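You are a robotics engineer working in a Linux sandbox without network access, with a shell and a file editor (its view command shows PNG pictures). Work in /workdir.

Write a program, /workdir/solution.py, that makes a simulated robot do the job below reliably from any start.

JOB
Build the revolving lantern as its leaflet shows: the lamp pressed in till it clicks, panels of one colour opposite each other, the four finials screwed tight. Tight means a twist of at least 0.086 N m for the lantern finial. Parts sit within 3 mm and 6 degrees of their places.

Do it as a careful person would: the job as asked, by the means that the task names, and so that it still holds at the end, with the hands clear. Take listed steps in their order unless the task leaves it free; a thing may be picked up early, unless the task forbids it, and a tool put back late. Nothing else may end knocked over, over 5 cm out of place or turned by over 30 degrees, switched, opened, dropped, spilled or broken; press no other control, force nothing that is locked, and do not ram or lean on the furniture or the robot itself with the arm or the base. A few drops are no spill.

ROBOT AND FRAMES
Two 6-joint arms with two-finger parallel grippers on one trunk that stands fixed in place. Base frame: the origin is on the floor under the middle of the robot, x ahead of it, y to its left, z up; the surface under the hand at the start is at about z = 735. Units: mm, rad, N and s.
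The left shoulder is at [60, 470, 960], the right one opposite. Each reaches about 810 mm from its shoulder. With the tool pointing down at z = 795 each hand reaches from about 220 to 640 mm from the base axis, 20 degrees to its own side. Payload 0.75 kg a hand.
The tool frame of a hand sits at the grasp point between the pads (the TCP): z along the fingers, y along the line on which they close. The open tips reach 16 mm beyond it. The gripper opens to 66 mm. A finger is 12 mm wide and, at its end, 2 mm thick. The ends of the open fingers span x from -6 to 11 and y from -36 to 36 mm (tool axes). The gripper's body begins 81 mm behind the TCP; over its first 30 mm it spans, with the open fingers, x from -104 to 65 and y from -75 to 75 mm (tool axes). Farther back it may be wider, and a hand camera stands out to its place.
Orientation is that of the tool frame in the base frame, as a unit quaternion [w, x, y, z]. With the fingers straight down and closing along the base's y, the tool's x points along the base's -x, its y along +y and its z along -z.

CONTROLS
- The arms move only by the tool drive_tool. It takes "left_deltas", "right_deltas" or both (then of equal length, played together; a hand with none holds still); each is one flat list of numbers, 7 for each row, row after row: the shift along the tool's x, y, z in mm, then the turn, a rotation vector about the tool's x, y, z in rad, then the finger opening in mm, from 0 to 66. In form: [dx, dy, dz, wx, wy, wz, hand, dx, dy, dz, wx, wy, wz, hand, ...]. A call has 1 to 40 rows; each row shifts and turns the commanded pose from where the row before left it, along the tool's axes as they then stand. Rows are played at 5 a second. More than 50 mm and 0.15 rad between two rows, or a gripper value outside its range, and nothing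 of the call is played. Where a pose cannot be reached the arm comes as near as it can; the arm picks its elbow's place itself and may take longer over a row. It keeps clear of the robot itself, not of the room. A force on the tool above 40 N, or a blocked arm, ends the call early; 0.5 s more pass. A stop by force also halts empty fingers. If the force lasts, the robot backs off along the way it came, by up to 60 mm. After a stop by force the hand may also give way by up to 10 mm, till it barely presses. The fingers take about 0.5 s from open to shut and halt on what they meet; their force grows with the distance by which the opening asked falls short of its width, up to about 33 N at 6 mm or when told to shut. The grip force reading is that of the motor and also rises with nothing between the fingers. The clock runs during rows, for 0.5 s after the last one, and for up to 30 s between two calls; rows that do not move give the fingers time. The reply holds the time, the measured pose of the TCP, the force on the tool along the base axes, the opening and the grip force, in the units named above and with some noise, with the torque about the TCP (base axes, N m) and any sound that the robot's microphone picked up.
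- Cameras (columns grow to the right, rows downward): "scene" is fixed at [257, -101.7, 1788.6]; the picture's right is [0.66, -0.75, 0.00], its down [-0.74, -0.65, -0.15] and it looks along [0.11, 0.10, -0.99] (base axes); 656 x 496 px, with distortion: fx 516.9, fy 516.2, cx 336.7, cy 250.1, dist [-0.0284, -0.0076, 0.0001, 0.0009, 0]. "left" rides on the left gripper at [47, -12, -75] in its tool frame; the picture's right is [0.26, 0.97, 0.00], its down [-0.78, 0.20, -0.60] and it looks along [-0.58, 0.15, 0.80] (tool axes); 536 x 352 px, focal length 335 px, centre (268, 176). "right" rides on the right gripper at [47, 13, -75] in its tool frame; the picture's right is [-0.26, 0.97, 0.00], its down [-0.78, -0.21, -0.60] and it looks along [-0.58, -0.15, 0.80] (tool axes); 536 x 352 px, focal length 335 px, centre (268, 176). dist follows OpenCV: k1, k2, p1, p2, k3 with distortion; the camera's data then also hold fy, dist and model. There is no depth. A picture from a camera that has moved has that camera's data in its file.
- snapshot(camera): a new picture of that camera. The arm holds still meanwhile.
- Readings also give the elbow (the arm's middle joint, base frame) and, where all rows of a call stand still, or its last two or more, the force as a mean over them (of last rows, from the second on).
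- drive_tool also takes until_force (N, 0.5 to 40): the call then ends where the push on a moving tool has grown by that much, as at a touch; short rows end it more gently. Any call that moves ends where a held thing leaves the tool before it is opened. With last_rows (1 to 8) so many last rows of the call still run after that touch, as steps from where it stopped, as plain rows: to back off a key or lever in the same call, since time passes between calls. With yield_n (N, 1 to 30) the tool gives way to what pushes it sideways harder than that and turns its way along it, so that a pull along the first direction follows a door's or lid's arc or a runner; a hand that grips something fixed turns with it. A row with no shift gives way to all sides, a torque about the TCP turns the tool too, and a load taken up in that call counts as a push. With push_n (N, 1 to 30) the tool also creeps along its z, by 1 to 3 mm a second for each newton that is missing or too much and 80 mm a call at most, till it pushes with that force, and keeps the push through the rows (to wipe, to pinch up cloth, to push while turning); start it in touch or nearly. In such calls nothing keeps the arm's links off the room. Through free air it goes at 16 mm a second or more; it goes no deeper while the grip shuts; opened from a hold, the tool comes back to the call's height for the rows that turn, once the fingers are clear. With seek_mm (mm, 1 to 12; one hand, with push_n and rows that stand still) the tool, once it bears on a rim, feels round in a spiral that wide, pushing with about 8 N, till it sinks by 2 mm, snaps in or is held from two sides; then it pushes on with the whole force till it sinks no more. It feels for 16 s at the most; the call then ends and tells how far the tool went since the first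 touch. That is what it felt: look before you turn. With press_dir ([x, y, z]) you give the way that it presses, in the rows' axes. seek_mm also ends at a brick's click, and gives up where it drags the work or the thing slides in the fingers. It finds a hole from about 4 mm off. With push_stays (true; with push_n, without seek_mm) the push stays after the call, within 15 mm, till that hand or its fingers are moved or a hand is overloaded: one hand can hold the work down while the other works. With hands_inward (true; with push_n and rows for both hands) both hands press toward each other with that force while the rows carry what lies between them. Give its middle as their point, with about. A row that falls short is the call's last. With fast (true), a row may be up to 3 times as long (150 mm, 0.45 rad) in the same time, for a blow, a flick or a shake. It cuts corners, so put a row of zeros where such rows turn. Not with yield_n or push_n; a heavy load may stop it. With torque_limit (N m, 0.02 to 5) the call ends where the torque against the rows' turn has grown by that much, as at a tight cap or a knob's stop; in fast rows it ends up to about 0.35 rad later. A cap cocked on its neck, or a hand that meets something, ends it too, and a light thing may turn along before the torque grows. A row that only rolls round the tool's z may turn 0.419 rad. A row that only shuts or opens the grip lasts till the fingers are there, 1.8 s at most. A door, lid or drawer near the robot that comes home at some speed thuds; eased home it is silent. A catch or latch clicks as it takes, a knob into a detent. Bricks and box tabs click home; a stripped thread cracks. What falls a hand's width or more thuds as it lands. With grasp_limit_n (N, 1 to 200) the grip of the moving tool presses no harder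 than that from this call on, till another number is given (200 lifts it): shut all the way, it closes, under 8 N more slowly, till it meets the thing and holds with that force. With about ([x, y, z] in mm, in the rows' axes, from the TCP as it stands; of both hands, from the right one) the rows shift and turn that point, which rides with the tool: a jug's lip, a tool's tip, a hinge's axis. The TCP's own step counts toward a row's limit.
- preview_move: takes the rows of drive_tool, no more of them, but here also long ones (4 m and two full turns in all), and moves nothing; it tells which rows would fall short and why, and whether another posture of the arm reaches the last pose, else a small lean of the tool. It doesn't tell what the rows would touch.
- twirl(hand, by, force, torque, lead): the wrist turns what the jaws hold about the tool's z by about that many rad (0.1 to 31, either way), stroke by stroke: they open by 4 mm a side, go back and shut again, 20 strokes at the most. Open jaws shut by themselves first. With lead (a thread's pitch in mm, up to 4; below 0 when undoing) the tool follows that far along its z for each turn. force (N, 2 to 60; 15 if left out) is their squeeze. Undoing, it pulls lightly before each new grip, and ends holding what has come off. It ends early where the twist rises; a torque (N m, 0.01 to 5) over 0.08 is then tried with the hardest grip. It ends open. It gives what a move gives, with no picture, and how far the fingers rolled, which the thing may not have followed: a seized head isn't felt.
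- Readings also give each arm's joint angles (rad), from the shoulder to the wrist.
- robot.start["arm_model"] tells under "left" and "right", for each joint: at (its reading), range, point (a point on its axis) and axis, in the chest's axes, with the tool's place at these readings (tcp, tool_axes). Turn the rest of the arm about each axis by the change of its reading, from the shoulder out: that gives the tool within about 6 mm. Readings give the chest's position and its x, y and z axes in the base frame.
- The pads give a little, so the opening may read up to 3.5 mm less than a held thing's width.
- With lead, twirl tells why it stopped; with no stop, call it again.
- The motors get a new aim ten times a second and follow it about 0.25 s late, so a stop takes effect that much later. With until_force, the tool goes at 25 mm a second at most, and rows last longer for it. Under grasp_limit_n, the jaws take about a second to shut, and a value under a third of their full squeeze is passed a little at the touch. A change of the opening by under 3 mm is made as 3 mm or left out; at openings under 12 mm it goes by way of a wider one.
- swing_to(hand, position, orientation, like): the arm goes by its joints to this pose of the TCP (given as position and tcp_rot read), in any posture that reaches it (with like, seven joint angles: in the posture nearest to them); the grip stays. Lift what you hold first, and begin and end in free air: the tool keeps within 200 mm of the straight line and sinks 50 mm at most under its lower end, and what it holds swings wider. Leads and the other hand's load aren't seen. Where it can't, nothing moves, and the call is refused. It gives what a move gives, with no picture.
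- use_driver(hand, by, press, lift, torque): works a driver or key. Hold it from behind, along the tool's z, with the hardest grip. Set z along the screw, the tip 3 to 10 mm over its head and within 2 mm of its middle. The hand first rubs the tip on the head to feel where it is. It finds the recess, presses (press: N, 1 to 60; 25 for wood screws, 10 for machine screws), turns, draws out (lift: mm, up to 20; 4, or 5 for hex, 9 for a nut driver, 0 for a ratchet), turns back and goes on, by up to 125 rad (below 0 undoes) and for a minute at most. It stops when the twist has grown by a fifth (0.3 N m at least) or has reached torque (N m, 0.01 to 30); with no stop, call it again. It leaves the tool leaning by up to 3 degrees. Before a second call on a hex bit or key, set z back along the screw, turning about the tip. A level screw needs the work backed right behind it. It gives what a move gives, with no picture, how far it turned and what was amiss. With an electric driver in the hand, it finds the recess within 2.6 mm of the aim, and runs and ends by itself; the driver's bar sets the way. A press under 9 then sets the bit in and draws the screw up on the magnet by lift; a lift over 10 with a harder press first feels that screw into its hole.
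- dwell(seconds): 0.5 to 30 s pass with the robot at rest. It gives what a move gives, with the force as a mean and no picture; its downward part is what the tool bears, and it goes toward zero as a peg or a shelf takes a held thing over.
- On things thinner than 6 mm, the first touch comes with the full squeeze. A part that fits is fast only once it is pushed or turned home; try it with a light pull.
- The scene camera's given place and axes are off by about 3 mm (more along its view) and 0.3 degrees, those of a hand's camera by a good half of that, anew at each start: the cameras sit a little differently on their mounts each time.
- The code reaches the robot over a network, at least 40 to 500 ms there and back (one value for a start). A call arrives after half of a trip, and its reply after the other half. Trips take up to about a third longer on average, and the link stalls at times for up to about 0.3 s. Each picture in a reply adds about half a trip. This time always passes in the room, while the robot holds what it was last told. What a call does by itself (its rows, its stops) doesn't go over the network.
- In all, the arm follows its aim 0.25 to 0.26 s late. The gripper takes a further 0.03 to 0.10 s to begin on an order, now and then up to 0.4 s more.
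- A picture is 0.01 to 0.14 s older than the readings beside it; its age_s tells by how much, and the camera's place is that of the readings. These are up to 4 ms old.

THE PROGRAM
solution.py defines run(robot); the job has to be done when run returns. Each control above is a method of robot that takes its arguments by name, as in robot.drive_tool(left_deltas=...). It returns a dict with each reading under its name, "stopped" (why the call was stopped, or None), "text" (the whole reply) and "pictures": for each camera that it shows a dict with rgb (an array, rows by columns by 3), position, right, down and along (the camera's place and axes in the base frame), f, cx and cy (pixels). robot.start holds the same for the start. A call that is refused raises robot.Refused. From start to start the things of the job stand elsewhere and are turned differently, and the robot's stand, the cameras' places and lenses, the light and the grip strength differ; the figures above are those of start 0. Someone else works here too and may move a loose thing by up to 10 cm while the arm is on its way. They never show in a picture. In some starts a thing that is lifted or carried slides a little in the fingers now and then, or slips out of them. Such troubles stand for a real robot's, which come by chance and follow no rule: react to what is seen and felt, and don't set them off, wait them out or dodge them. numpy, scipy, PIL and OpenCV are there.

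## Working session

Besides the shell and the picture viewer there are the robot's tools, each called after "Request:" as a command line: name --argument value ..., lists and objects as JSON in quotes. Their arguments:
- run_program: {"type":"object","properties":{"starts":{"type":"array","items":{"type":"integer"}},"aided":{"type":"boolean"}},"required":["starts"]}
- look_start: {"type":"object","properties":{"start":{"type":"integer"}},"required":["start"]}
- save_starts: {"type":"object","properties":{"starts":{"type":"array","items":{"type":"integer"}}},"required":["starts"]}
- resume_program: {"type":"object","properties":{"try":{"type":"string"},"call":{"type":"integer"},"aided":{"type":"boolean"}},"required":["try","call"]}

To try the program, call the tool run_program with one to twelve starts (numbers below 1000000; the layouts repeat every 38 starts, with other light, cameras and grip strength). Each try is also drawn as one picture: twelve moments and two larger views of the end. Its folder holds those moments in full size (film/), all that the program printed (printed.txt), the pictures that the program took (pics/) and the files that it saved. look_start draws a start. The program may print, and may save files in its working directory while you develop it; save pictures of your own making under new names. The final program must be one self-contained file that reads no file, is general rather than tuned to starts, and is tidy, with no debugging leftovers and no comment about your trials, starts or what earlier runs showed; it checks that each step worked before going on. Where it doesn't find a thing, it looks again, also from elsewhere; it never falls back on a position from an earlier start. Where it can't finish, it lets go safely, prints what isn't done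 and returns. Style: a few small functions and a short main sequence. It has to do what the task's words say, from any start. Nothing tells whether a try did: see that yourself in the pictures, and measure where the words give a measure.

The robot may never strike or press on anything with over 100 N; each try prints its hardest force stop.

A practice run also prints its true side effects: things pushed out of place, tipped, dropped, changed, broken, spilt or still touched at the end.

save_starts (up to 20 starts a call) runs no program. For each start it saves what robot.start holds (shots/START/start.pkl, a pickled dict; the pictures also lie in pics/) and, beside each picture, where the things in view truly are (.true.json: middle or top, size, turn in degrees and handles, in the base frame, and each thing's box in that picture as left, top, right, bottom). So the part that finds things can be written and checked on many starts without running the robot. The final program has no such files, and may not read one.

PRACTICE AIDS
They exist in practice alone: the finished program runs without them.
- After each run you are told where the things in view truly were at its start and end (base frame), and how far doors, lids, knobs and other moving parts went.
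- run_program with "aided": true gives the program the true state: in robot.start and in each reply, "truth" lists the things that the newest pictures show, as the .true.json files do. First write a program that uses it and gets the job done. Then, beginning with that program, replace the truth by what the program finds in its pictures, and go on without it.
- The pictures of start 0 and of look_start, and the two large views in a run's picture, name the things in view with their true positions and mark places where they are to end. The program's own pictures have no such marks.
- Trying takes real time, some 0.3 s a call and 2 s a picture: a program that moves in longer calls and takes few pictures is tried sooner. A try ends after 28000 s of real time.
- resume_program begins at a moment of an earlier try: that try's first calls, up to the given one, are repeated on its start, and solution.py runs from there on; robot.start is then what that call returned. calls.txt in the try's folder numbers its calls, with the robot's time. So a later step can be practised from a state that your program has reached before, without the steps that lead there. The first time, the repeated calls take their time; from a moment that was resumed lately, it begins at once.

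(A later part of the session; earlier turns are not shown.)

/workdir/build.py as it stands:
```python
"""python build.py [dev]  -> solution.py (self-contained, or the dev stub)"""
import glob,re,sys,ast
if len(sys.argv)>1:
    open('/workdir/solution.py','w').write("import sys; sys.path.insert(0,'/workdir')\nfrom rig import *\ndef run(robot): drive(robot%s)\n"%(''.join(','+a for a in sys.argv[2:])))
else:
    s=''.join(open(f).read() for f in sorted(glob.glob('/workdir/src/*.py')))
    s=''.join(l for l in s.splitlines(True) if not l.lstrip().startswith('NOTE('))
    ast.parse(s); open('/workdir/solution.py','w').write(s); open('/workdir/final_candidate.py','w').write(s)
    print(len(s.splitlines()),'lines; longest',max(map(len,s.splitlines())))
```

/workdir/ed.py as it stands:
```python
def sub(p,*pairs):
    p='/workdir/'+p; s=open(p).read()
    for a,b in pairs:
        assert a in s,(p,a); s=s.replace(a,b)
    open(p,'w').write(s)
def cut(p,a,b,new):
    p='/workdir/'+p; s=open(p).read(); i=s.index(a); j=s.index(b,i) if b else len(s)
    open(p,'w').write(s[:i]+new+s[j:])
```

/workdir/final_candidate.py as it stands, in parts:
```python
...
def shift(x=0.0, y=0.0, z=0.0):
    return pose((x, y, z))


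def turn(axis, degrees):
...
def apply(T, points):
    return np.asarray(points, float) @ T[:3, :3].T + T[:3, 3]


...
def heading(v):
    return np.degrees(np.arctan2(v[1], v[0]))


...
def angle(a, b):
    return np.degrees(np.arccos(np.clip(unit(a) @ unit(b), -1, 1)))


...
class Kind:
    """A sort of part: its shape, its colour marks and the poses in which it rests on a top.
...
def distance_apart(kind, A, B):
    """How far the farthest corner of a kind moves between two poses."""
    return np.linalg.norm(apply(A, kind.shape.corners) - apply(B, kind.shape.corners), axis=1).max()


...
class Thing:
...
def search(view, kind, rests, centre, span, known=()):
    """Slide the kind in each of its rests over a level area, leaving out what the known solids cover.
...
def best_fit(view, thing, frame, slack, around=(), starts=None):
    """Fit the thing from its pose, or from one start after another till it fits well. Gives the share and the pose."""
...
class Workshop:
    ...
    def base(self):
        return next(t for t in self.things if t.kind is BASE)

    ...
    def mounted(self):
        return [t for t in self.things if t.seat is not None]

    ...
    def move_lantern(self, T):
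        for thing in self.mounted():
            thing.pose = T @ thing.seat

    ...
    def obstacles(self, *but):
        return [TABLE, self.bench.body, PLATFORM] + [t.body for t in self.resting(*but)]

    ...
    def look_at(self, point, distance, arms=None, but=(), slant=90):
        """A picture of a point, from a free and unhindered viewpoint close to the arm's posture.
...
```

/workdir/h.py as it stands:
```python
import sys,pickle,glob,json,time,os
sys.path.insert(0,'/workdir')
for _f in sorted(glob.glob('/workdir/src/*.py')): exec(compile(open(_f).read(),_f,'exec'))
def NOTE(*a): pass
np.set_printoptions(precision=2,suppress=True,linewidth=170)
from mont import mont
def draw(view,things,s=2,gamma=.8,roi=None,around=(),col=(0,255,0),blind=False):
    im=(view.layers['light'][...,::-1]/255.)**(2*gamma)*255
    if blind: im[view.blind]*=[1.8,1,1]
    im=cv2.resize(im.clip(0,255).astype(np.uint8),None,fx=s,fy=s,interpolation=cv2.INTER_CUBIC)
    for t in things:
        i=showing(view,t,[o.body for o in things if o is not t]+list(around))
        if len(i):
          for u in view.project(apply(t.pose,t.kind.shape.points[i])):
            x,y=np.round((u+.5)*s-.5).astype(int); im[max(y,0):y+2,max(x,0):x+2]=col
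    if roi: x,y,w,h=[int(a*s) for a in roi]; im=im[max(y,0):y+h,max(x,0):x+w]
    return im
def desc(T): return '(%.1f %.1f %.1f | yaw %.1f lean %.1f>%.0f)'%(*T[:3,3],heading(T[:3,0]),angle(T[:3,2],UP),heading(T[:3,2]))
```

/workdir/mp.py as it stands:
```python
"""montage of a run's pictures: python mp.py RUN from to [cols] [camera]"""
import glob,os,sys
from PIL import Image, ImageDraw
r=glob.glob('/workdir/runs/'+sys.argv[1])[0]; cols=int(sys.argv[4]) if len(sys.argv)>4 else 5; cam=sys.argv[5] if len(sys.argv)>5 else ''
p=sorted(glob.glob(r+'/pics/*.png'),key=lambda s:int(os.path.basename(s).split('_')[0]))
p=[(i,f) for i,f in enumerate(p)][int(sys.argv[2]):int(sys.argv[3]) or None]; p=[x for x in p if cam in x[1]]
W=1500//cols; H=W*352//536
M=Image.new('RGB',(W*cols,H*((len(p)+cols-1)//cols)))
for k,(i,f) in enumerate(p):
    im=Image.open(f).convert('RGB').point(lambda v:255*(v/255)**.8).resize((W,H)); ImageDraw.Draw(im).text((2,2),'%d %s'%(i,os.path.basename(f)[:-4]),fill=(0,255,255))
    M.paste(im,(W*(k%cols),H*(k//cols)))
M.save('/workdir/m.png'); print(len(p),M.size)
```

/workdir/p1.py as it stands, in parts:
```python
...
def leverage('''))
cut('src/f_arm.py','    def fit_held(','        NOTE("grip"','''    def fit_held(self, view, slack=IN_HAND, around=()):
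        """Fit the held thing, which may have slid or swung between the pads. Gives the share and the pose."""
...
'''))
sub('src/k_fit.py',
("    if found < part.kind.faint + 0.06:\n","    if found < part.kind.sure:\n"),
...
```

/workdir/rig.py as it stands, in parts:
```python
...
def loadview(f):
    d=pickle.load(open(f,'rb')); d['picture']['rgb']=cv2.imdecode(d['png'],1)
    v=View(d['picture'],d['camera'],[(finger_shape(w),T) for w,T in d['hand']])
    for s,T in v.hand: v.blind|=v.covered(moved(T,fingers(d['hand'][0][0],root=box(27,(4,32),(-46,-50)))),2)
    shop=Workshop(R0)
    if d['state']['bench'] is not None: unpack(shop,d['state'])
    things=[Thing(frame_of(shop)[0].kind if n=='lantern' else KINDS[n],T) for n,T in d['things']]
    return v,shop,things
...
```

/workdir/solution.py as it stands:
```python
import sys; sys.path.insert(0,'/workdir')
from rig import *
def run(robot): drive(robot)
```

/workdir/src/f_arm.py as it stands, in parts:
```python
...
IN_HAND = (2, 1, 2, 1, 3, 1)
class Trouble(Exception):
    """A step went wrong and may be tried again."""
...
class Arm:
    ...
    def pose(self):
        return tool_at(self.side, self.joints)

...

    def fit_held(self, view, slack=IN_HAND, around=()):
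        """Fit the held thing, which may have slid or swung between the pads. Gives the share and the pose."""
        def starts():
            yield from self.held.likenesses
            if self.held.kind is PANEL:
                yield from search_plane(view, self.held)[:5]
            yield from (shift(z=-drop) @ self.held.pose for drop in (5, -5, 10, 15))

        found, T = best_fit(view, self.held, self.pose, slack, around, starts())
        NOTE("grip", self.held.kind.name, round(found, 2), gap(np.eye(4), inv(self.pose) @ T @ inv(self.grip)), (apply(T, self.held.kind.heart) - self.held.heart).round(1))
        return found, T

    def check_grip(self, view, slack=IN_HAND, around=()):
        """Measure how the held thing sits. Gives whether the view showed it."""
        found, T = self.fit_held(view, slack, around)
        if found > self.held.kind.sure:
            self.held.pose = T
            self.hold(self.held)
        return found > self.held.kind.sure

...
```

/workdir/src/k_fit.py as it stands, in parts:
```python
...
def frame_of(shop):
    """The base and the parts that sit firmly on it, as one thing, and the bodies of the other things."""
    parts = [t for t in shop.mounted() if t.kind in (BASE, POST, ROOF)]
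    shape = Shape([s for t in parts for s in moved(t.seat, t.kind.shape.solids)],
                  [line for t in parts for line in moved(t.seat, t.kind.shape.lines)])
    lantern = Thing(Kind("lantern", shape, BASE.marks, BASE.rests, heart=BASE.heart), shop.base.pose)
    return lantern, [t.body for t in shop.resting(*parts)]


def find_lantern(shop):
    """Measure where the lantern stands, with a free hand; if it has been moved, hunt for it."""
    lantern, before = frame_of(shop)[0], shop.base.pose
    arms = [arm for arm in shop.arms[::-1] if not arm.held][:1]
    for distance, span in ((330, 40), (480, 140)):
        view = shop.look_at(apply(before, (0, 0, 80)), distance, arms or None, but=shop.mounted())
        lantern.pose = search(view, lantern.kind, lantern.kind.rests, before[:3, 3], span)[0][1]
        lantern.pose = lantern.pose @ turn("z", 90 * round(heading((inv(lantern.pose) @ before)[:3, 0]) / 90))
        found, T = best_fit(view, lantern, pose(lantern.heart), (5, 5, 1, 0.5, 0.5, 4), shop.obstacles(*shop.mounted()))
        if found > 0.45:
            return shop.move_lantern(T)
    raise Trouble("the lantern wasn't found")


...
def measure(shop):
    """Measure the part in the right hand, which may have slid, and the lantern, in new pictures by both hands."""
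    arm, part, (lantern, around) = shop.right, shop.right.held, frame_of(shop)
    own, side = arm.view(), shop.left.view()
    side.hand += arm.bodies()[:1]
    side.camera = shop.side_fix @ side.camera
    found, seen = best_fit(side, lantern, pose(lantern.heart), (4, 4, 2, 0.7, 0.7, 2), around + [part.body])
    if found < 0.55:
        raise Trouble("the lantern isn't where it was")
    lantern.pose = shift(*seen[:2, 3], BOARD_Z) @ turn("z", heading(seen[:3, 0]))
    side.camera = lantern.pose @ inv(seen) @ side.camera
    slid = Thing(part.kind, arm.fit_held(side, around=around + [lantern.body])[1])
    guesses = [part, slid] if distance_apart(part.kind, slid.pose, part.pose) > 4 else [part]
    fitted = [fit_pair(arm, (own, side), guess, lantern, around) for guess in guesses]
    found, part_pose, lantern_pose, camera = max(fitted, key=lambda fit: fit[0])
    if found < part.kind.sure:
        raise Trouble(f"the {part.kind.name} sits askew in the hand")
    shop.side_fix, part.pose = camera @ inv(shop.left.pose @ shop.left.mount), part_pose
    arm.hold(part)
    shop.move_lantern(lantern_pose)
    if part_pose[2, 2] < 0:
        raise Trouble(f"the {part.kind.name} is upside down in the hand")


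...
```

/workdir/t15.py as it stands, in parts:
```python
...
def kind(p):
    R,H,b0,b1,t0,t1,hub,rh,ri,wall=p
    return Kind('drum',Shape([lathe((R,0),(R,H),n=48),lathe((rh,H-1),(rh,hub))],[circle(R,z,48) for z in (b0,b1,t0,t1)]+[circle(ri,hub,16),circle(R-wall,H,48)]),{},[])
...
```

```bash
cd /workdir; for s in 40 91 58 93; do echo "== $s"; grep -E "TROUBLE|DONE|LEFT|FAILED|CRASH|no room" runs/041_start$s/log.txt | cut -c1-200; grep -E "NOTE (pull|roll)" runs/041_start$s/log.txt | awk '{ if ($4=="pull") printf "p%s(%s) ", $5,$6; else if ($6!="0") printf "\n roll tot %s stops %s turned %s w %s: ", $5,$6,$7,$8 }'; echo; grep "fit v[0-9]* lantern" runs/041_start$s/log.txt | cut -c1-150; done
```

```text
== 40
[992 1863s] DONE

 roll tot 38.22 stops 1 turned 1.95 w 17.4: p0.26(-0.367) p0.26(-0.305) 
 roll tot 38.37 stops 1 turned 2.1 w 17.6: p0.28(-0.214) p0.25(-0.153) p0.22(-0.094) p0.19(-0.028) p0.2(0.024) p0.16(0.089) p0.17(0.155) p0.12(0.211) 
 roll tot 38.88 stops 2 turned 0.51 w 17.8: p0.27(-1.807) p0.27(-1.746) 
 roll tot 37.51 stops 1 turned 1.43 w 17.6: p0.27(-0.892) p0.28(-0.837) 
 roll tot 37.38 stops 1 turned 0.96 w 18.0: p0.26(-1.37) p0.21(-1.304) p0.32(-1.248) p0.21(-1.182) p0.22(-1.131) p0.14(-1.061) p0.2(-1.013) p0.17(-0.942) 
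 roll tot 37.58 stops 2 turned 0.17 w 17.6: p0.28(-2.159) p0.25(-2.092) p0.28(-2.038) p0.26(-1.979) 
[698 1324s]   fit v698 lantern 0.76 (373.5 -213.0 745.3 | yaw -0.8 lean 0.2>-70) d[-2.2  0.3 -0.6]
[802 1507s]   fit v802 lantern 0.72 (373.0 -211.9 744.8 | yaw -1.3 lean 0.2>-60) d[0.1 0.5 0. ]
[888 1673s]   fit v888 lantern 0.74 (372.4 -208.7 744.5 | yaw -2.2 lean 0.6>-54) d[-1.2  0.4  0.3]
[990 1849s]   fit v990 lantern 0.68 (373.7 -207.0 744.8 | yaw -0.9 lean 0.3>-100) d[ 0.3  0.5 -0. ]
== 91
[181 378s] NOTE no room [ 0.16 -0.39 -0.68 -0.34  2.57  0.06] 0.12174079449812325 [5.8, 2.1, -2.7]
[1001 1914s] DONE

 roll tot 37.78 stops 1 turned 1.6 w 17.4: p0.23(-0.721) p0.31(-0.665) p0.31(-0.599) 
 roll tot 37.69 stops 1 turned 1.47 w 17.8: p0.29(-0.858) p0.3(-0.795) 
 roll tot 37.51 stops 1 turned 1.47 w 17.8: p0.29(-0.848) p0.3(-0.789) 
 roll tot 38.04 stops 1 turned 1.72 w 17.8: p0.23(-0.599) p0.29(-0.548) p0.29(-0.482) 
[733 1376s]   fit v733 lantern 0.76 (374.4 -214.7 744.7 | yaw -2.2 lean 0.3>28) d[-0.5 -0.1  0.2]
[822 1551s]   fit v822 lantern 0.74 (375.1 -214.7 744.8 | yaw -2.4 lean 0.1>149) d[ 3.1 -0.3  0.2]
[910 1731s]   fit v910 lantern 0.75 (374.2 -215.4 744.9 | yaw -1.8 lean 0.1>26) d[ 0.2 -0.8  0.2]
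[1000 1906s]   fit v1000 lantern 0.72 (373.6 -216.5 744.7 | yaw -3.0 lean 0.1>92) d[-0.9 -0.6 -0.1]
== 58
[78 200s] NOTE no room [-1.2  -0.69 -2.53  0.07 -0.44 -1.05] -2.4804036608786646 [-5.9, -1.1, 0.4]
[216 474s] NOTE no room [ 0.93 -0.1  -0.29 -0.13 -0.31 -0.13] -0.26915646095642387 [5.0, 0.1, -3.9]
[911 1755s] NOTE TROUBLE the finial is upside down in the hand [0.2, 0.0, -3.7]
[1111 2143s] DONE

 roll tot 37.7 stops 1 turned 1.49 w 16.7: p0.25(-0.818) p0.32(-0.769) p0.29(-0.71) 
 roll tot 36.94 stops 1 turned 0.71 w 17.7: p0.22(-1.597) p0.3(-1.544) p0.29(-1.488) 
 roll tot 37.28 stops 1 turned 1.2 w 17.6: p0.19(-1.121) p0.22(-1.065) p0.26(-1.0) p0.27(-0.941) 
 roll tot 37.59 stops 1 turned 1.18 w 17.6: p0.2(-1.12) p0.27(-1.065) p0.26(-1.006) 
[796 1531s]   fit v796 lantern 0.77 (345.1 -213.2 743.6 | yaw 1.7 lean 0.2>-34) d[-0.9  0.4 -0.1]
[888 1707s]   fit v888 lantern 0.74 (345.7 -213.7 743.6 | yaw 1.7 lean 0.1>-88) d[ 2.   1.  -0.2]
[914 1761s]   fit v914 lantern 0.32 (344.7 -180.8 744.1 | yaw 14.5 lean 0.1>-74) d[-1.  -7.4  0.6]
[916 1766s]   fit v916 lantern 0.27 (342.5 -262.1 743.4 | yaw -11.3 lean 0.0>-68) d[ 2.1  6.9 -0.2]
[1015 1955s]   fit v1015 lantern 0.71 (342.1 -211.6 743.8 | yaw 3.1 lean 0.4>-34) d[-0.3  0.3  0.2]
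[1109 2130s]   fit v1109 lantern 0.70 (343.1 -211.7 743.7 | yaw 3.2 lean 0.4>-49) d[-0.5 -0.3 -0.2]
== 93
[99 256s] NOTE no room [ 1.55  1.05 -1.19 -0.25  1.3   0.61] -0.9685330191873618 [0.8, 0.8, 2.3]
[126 313s] NOTE TROUBLE the finial isn't where it was [0.8, 0.1, 3.0]
[141 347s] NOTE no room [ 0.62  0.67 -3.1  -0.66  0.35 -0.03] -3.0667865871348567 [-5.9, 1.5, 1.4]
[157 380s] NOTE TROUBLE the right arm was stopped: stopped in row 4 (right hand): the held thing left the tool; the commanded pose is now the measured one [3.8, 5.4, 0.0]
[196 470s] NOTE TROUBLE the finial slipped from the right hand [0.2, 0.5, 2.3]
[1021 2134s] DONE

 roll tot 38.13 stops 1 turned 1.86 w 17.6: p0.25(-0.453) p0.33(-0.394) p0.3(-0.34) 
 roll tot 37.86 stops 1 turned 1.55 w 17.6: p0.22(-0.764) p0.26(-0.707) p0.27(-0.645) 
 roll tot 37.43 stops 1 turned 1.32 w 17.6: p0.24(-0.996) p0.33(-0.938) p0.28(-0.878) 
 roll tot 37.89 stops 1 turned 1.41 w 16.6: p0.22(-0.912) p0.26(-0.853) p0.32(-0.796) 
[128 319s]   fit v128 lantern 0.92 (391.1 -214.1 743.6 | yaw 1.6 lean 0.1>58) d[-0.2 -0.3 -0.2]
[200 478s]   fit v200 lantern 0.87 (390.8 -214.0 743.9 | yaw 1.6 lean 0.2>170) d[-0.4  0.1  0.3]
[715 1507s]   fit v715 lantern 0.76 (392.7 -212.5 744.5 | yaw 1.1 lean 0.2>-130) d[-0.2 -0.  -0.3]
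[833 1729s]   fit v833 lantern 0.73 (392.9 -212.2 743.6 | yaw 1.2 lean 0.2>-144) d[ 0.6  0.1 -0.3]
[929 1928s]   fit v929 lantern 0.73 (393.0 -211.2 743.6 | yaw 0.2 lean 0.4>-99) d[0.4 0.2 0. ]
[1020 2127s]   fit v1020 lantern 0.74 (393.1 -210.9 743.8 | yaw 0.3 lean 0.3>-109) d[0.5 0.4 0. ]
```

```bash
cd /workdir && grep -n -A48 "^\[889 " runs/041_start58/log.txt | cut -c1-210 | sed 's/^[0-9]*[-:]//' | head -60; grep -h ">>" runs/041_*/log.txt | cut -d']' -f2- | cut -c1-110 | sort | uniq -c | sort -rn | head; python - <<'E'
import glob,os
p=sorted(glob.glob('/workdir/runs/041_start58/pics/*.png'),key=lambda s:int(os.path.basename(s).split('_')[0]))
L=[l.split() for l in open('/workdir/runs/041_start58/calls.txt')]; k=2
for l in L:
    if l[3]=='snapshot':
        k+=1
        if 885<int(l[0])<945: print(l[0],k,end='; ')
E
```

```text
      5    >> drive_tool {'stopped': 'stopped in row 13 (right hand): the torque grew by the amount asked; the command
      4    >> drive_tool {'heard': 'snap'}
      2    >> drive_tool {'stopped': 'stopped in row 14 (right hand): the torque grew by the amount asked; the command
      2    >> drive_tool {'stopped': 'stopped in row 11 (right hand): the torque grew by the amount asked; the command
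      1    >> drive_tool {'stopped': 'stopped in row 9 (right hand): the torque grew by the amount asked; the commande
      1    >> drive_tool {'stopped': 'stopped in row 7 (right hand): the torque grew by the amount asked; the commande
      1    >> drive_tool {'stopped': 'stopped in row 5 (right hand): the torque grew by the amount asked; the commande
      1    >> drive_tool {'stopped': 'stopped in row 4 (right hand): the held thing left the tool; the commanded pose 
      1    >> drive_tool {'stopped': 'stopped in row 3 (right hand): the torque grew by the amount asked; the commande
      1    >> drive_tool {'stopped': 'stopped in row 2 (right hand): the held thing left the tool; the commanded pose 
886 231; 888 232; 890 233; 892 234; 903 235; 904 236; 906 237; 907 238; 909 239; 910 240; 914 241; 916 242; 918 243; 924 244; 926 245; 935 246; 936 247; 938 248; 939 249; 942 250; 943 251; 
```

```bash
cd /workdir && awk -F'[][ ]' '$2>=888 && $2<=945' runs/041_start58/log.txt | cut -c1-220; python mp.py 041_start58 233 248 5
```

```text
[888 1707s]   search v888 lantern 0.50 0.43 0.43 0.42 (343.7 -214.8 743.8 | yaw 0.0 lean 0.0>0)
[888 1707s]   fit v888 lantern 0.74 (345.7 -213.7 743.6 | yaw 1.7 lean 0.1>-88) d[ 2.   1.  -0.2]
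[888 1707s] SAVED 21
[888 1707s] === STEP 21 put a finial on cpu 139
[890 1715s]   search v890 finial 0.85 0.26 0.18 0.17 (472.4 -464.3 735.0 | yaw 0.0 lean 0.0>0)
[890 1715s]   fit v890 finial 0.76 (472.6 -464.2 734.6 | yaw -2.1 lean 0.8>175) d[ 0.1  0.1 -0.4]
[890 1715s]   search v890 finial 0.55 0.47 0.45 0.44 (463.7 -469.3 744.0 | yaw 30.0 lean 90.0>30)
[890 1715s]   fit v890 finial 0.25 (463.9 -470.5 743.9 | yaw -139.8 lean 90.1>36) d[-0.3 -0.4 -0.1]
[890 1715s]   search v890 finial 0.63 0.63 0.61 0.57 (465.3 -459.9 751.3 | yaw 150.0 lean 128.0>-30)
[890 1715s]   fit v890 finial 0.44 (464.9 -459.4 751.4 | yaw 149.2 lean 128.3>-31) d[-0.5  0.4  0.1]
[890 1715s] > next_move  finial[ 472. -464.  744.]
[890 1715s] < next_move None cpu0
[890 1715s] > pick  finial[ 472. -464.  744.] G(right [ 472.5 -464.2  753. ] tilt0 w18)
[892 1719s]   fit v892 finial 0.73 (472.1 -464.4 733.9 | yaw -1.9 lean 1.4>163) d[-0.6 -0.1 -0.7]
[898 1726s] < pick None cpu0
[904 1743s] NOTE grip finial 0.65 [-0.72  0.17 -2.68  0.05  0.89 -0.03] [-0.2  0.6  2.7] [2.7, 4.2, 0.2]
[904 1743s]   fit v[903, 904] finial 0.52 (295.6 -166.7 926.3 | yaw 92.6 lean 0.5>-106) d[ 1.4 -0.5 -0.8]; lantern 0.86 (347.1 -212.9 743.2 | yaw 1.9 lean 0.2>-113) d[ 1.   1.1 -0.8]
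[907 1747s] NOTE grip finial 0.81 [-0.11 -0.43 -0.62  0.1   0.89 -0.07] [0.5 0.  0.7] [0.0, 0.1, 1.8]
[907 1747s]   fit v[906, 907] finial 0.64 (296.4 -165.4 899.5 | yaw 92.8 lean 0.4>-68) d[ 0.1 -0.1 -0.1]; lantern 0.86 (347.3 -212.5 743.7 | yaw 1.8 lean 0.3>-117) d[ 0.1  0.3 -0.3]
[908 1750s] NOTE peck [0 0] [ 0.54  0.28  1.53 -0.03  0.05 -0.24] [1.4, 1.1, 8.0]
[910 1750s] NOTE grip finial 0.79 [  1.06  -0.84  17.46  -6.58 178.89   0.33] [0.7 2.9 0.8] [1.4, 1.1, 8.0]
[910 1750s]   fit v[909, 910] finial 0.55 (296.5 -164.3 891.6 | yaw 92.7 lean 0.4>-113) d[-0.3  0.2  0.8]; lantern 0.85 (346.8 -212.9 743.6 | yaw 1.7 lean 0.2>-81) d[-1.1  0.2 -0.4]
[910 1750s]   fit v[909, 910] finial 0.57 (296.5 -165.2 908.0 | yaw -87.3 lean 178.8>80) d[3.1 1.1 3.3]; lantern 0.84 (346.9 -212.9 743.5 | yaw 1.7 lean 0.2>-84) d[-1.   0.2 -0.5]
[911 1755s] NOTE TROUBLE the finial is upside down in the hand [0.2, 0.0, -3.7]
[914 1761s]   search v914 lantern 0.42 0.41 0.41 0.40 (345.8 -173.4 743.5 | yaw 12.0 lean 0.0>0)
[914 1761s]   fit v914 lantern 0.32 (344.7 -180.8 744.1 | yaw 14.5 lean 0.1>-74) d[-1.  -7.4  0.6]
[916 1766s]   search v916 lantern 0.39 0.38 0.38 0.38 (340.5 -269.0 743.5 | yaw 80.0 lean 0.0>0)
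[916 1766s]   fit v916 lantern 0.27 (342.5 -262.1 743.4 | yaw -11.3 lean 0.0>-68) d[ 2.1  6.9 -0.2]
[918 1779s]   fit v918 finial 0.59 (426.6 -499.2 799.1 | yaw -153.0 lean 134.3>28) d[ 2.6  1.2 -1.6]
[918 1779s] NOTE grip finial 0.59 [-0.42 -0.13  2.96  0.57 -3.61  0.08] [ 2.6  1.2 -1.6] [0.7, -1.0, 2.0]
[924 1789s]   search v924 finial 0.86 0.14 0.13 0.12 (432.7 -492.5 735.0 | yaw 0.0 lean 0.0>0)
[924 1789s]   fit v924 finial 0.84 (432.9 -492.5 734.6 | yaw 0.9 lean 0.3>-83) d[ 0.1 -0.1 -0.4]
[924 1789s]   search v924 finial 0.65 0.64 0.61 0.46 (430.9 -485.6 744.0 | yaw -75.0 lean 90.0>-75)
[924 1789s]   fit v924 finial 0.32 (431.4 -486.7 743.9 | yaw -74.6 lean 89.9>-74) d[ 0.7 -1.  -0.1]
[924 1789s]   search v924 finial 0.76 0.65 0.62 0.62 (433.2 -500.0 751.3 | yaw -90.0 lean 128.0>90)
[924 1789s]   fit v924 finial 0.59 (433.6 -500.1 750.9 | yaw -83.6 lean 128.3>96) d[-0.4 -0.1 -0.4]
[924 1789s] > next_move  finial[ 433. -493.  744.]
[924 1789s] < next_move None cpu0
[924 1789s] > pick  finial[ 433. -493.  744.] G(right [ 432.9 -492.6  753. ] tilt0 w18)
[926 1794s]   fit v926 finial 0.76 (432.6 -493.1 733.9 | yaw 1.0 lean 1.0>-135) d[-0.4 -0.7 -0.7]
[931 1800s] < pick None cpu0
[936 1809s] NOTE grip finial 0.67 [-1.48  0.36 -1.73  0.18  0.3  -0.02] [-0.5  1.4  1.8] [0.5, -1.0, 3.1]
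[936 1809s]   fit v[935, 936] finial 0.62 (295.2 -165.2 928.5 | yaw 51.1 lean 0.9>-104) d[-0.4 -0.4 -0.9]; lantern 0.84 (343.4 -212.2 743.2 | yaw 3.4 lean 0.2>-68) d[ 0.5 -0.1 -0.8]
[939 1813s] NOTE grip finial 0.78 [ 0.59 -0.23  0.08  0.23  0.07 -0.03] [ 0.3 -0.6 -0.1] [0.7, 0.4, 2.2]
[939 1813s]   fit v[938, 939] finial 0.66 (292.0 -166.9 899.1 | yaw 52.5 lean 0.6>-76) d[ 0.1 -0.1 -0.1]; lantern 0.84 (343.7 -212.4 743.7 | yaw 3.4 lean 0.2>-101) d[ 0.2 -0.2 -0.3]
[941 1818s] NOTE peck [0 0] [-0.69  0.21  1.95 -0.09  0.09 -0.05] [-1.6, -1.3, 6.6]
[943 1818s] NOTE grip finial 0.74 [1.27 0.36 1.89 0.03 1.9  0.02] [-0.2 -1.6 -1.8] [-1.6, -1.3, 6.6]
[943 1818s]   fit v[942, 943] finial 0.59 (291.1 -165.4 891.6 | yaw 52.5 lean 0.4>-90) d[-0.2 -0.1  1.3]; lantern 0.85 (343.7 -212.3 743.6 | yaw 3.3 lean 0.2>-79) d[ 0.1  0.3 -0.4]
[943 1818s] NOTE height -0.4 [ 0.09  0.26 -0.44  0.2  -0.04 -0.02] [-1.6, -1.3, 6.6]
[944 1821s] NOTE height -0.3 [-0.72  0.32 -0.34  0.21 -0.13  0.14] [-1.2, -1.8, 6.1]
[944 1821s] NOTE height -0.3 [-0.72  0.32 -0.34  0.21 -0.13  0.14] [-1.2, -1.8, 6.1]
[944 1821s] SAVED 22
[944 1821s] === STEP 22 screw a finial tight cpu 163
[945 1824s] NOTE roll 3.17 0 3.17 17.7 [-0.5   1.68 18.82] [-1.4, -2.1, 2.9]
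15 (1500, 591)
```

View /workdir/m.png

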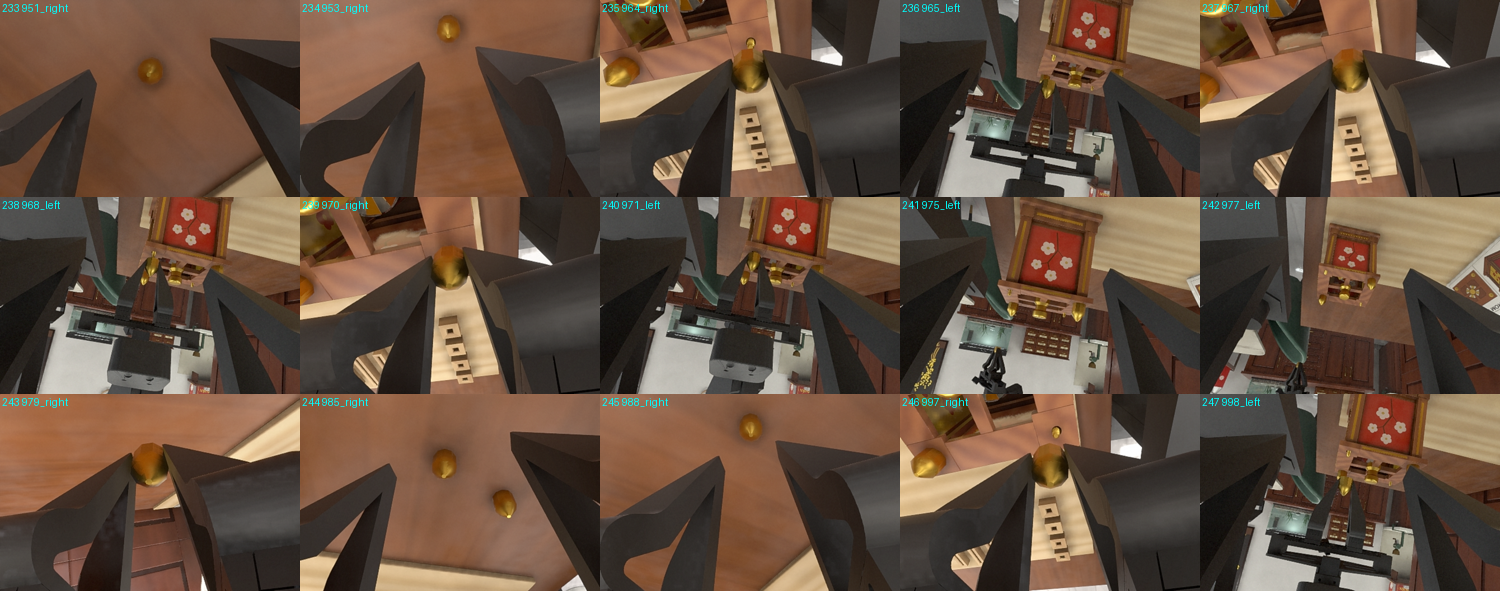

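```bash
cd /workdir && cat > p3.py <<'E'
from ed import *
sub('src/f_arm.py',
("    def fit_held(self, view, slack=IN_HAND, around=()):","    def fit_held(self, view, slack=IN_HAND, around=(), first=None):"),
("            yield from self.held.likenesses\n","            yield from first or [self.held.pose]\n"),
("        found, T = self.fit_held(view, slack, around)\n","        found, T = self.fit_held(view, slack, around, self.held.likenesses)\n"))
sub('src/k_fit.py',
('''    if part_pose[2, 2] < 0:
        raise Trouble(f"the {part.kind.name} is upside down in the hand")
''',''),
('''    lantern = Thing(Kind("lantern", shape, BASE.marks, BASE.rests, heart=BASE.heart), shop.base.pose)
''','''    top = next((t for t in parts if t.kind is ROOF), shop.base)
    marks = {colour: apply(top.seat, points) for colour, points in top.kind.marks.items()}
    lantern = Thing(Kind("lantern", shape, marks, BASE.rests, heart=BASE.heart), shop.base.pose)
'''))
cut('src/k_fit.py','        view = shop.look_at(apply(before','    raise Trouble("the lantern wasn','''        view = shop.look_at(apply(before, (0, 0, 80)), distance, arms or None, shop.mounted(), slant=45)
        hits = [T @ turn("z", 90 * round(heading((inv(T) @ before)[:3, 0]) / 90))
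                for _, T in search(view, lantern.kind, lantern.kind.rests, before[:3, 3], span)[:3]]
        found, T = best_fit(view, lantern, pose(lantern.heart), (5, 5, 1, 0.5, 0.5, 4),
                            shop.obstacles(*shop.mounted()), hits + [before])
        if found > 0.55:
            return shop.move_lantern(T)
''')
E
python p3.py
cat > t47.py <<'E'
from rig import *
import h,multiprocessing as mp
h.NOTE=lambda *a:None
def job(f):
    v,shop,things=loadview(f); T0=shop.base.pose; out=[]
    shop.look_at=lambda *a,**k:v
    def fit(T):
        shop.move_lantern(T)
        try: find_lantern(shop); return shop.base.pose
        except Trouble: return None
    ref=fit(T0)
    if ref is None: return f,'none'
    for F in (CORNER@turn('z',27)@inv(CORNER),shift(70,-60)@turn('z',-15)):
        r=fit(ref@F); out.append(-1 if r is None else round(distance_apart(BASE,r,ref),1))
    return f[5:22],len(shop.mounted()),round(angle(v.camera[:3,3]-ref[:3,3],UP)),round(distance_apart(BASE,T0,ref),1),out
if __name__=='__main__':
    cv2.setNumThreads(1)
    F=sorted(glob.glob('runs/041_*/v/*blantern.pkl'))[::2]+glob.glob('runs/041_start58/v/091*blantern.pkl')+sorted(glob.glob('runs/033_*/v/*blantern.pkl'))[::2]
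    for r in mp.Pool(2).map(job,F): print(r)
E
time timeout 560 python t47.py
```

```text
('041_start40/v/069', 13, 8, np.float64(6.4), [np.float64(0.4), np.float64(0.3)])
('041_start40/v/088', 15, 8, np.float64(5.1), [np.float64(0.4), np.float64(0.3)])
('041_start58/v/079', 13, 8, np.float64(1.5), [np.float64(0.1), np.float64(0.1)])
('041_start58/v/091', 14, 56, np.float64(3.9), [np.float64(0.5), np.float64(0.7)])
('041_start58/v/101', 15, 8, np.float64(3.9), [np.float64(0.3), np.float64(0.1)])
('041_start91/v/073', 13, 8, np.float64(0.9), [np.float64(0.5), np.float64(0.3)])
('041_start91/v/091', 15, 8, np.float64(1.9), [np.float64(0.3), np.float64(0.6)])
('041_start93/v/012', 1, 9, np.float64(0.7), [np.float64(0.1), np.float64(0.1)])
('041_start93/v/071', 13, 8, np.float64(3.4), [np.float64(0.6), np.float64(0.6)])
('041_start93/v/092', 15, 8, np.float64(4.3), [np.float64(0.5), np.float64(0.6)])
('041_start58/v/091', 14, 56, np.float64(3.9), [np.float64(0.5), np.float64(0.7)])
('041_start58/v/091', 14, 42, np.float64(4.5), [np.float64(0.5), np.float64(0.5)])
('033_start25/v/021', 1, 39, np.float64(1.7), [np.float64(0.4), np.float64(0.5)])
('033_start27/v/089', 15, 12, np.float64(29.7), [np.float64(0.6), np.float64(0.4)])
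('033_start33/v/016', 1, 8, np.float64(0.6), [np.float64(0.0), np.float64(0.0)])
('033_start59/v/016', 1, 9, np.float64(0.5), [np.float64(0.2), np.float64(0.2)])
('033_start89/v/020', 1, 9, np.float64(0.4), [np.float64(0.0), np.float64(0.1)])
real	2m58.715s
user	5m20.451s
sys	0m27.186s
```

```bash
cd /workdir && python lint.py | grep -v "unused local"; python build.py && cp -r src old/src042 && cp solution.py old/solution_042.py && grep -c NOTE solution.py
```

```text
unused globals {'run'}
unused methods []
long lines []
1989 lines; longest 120
0
```

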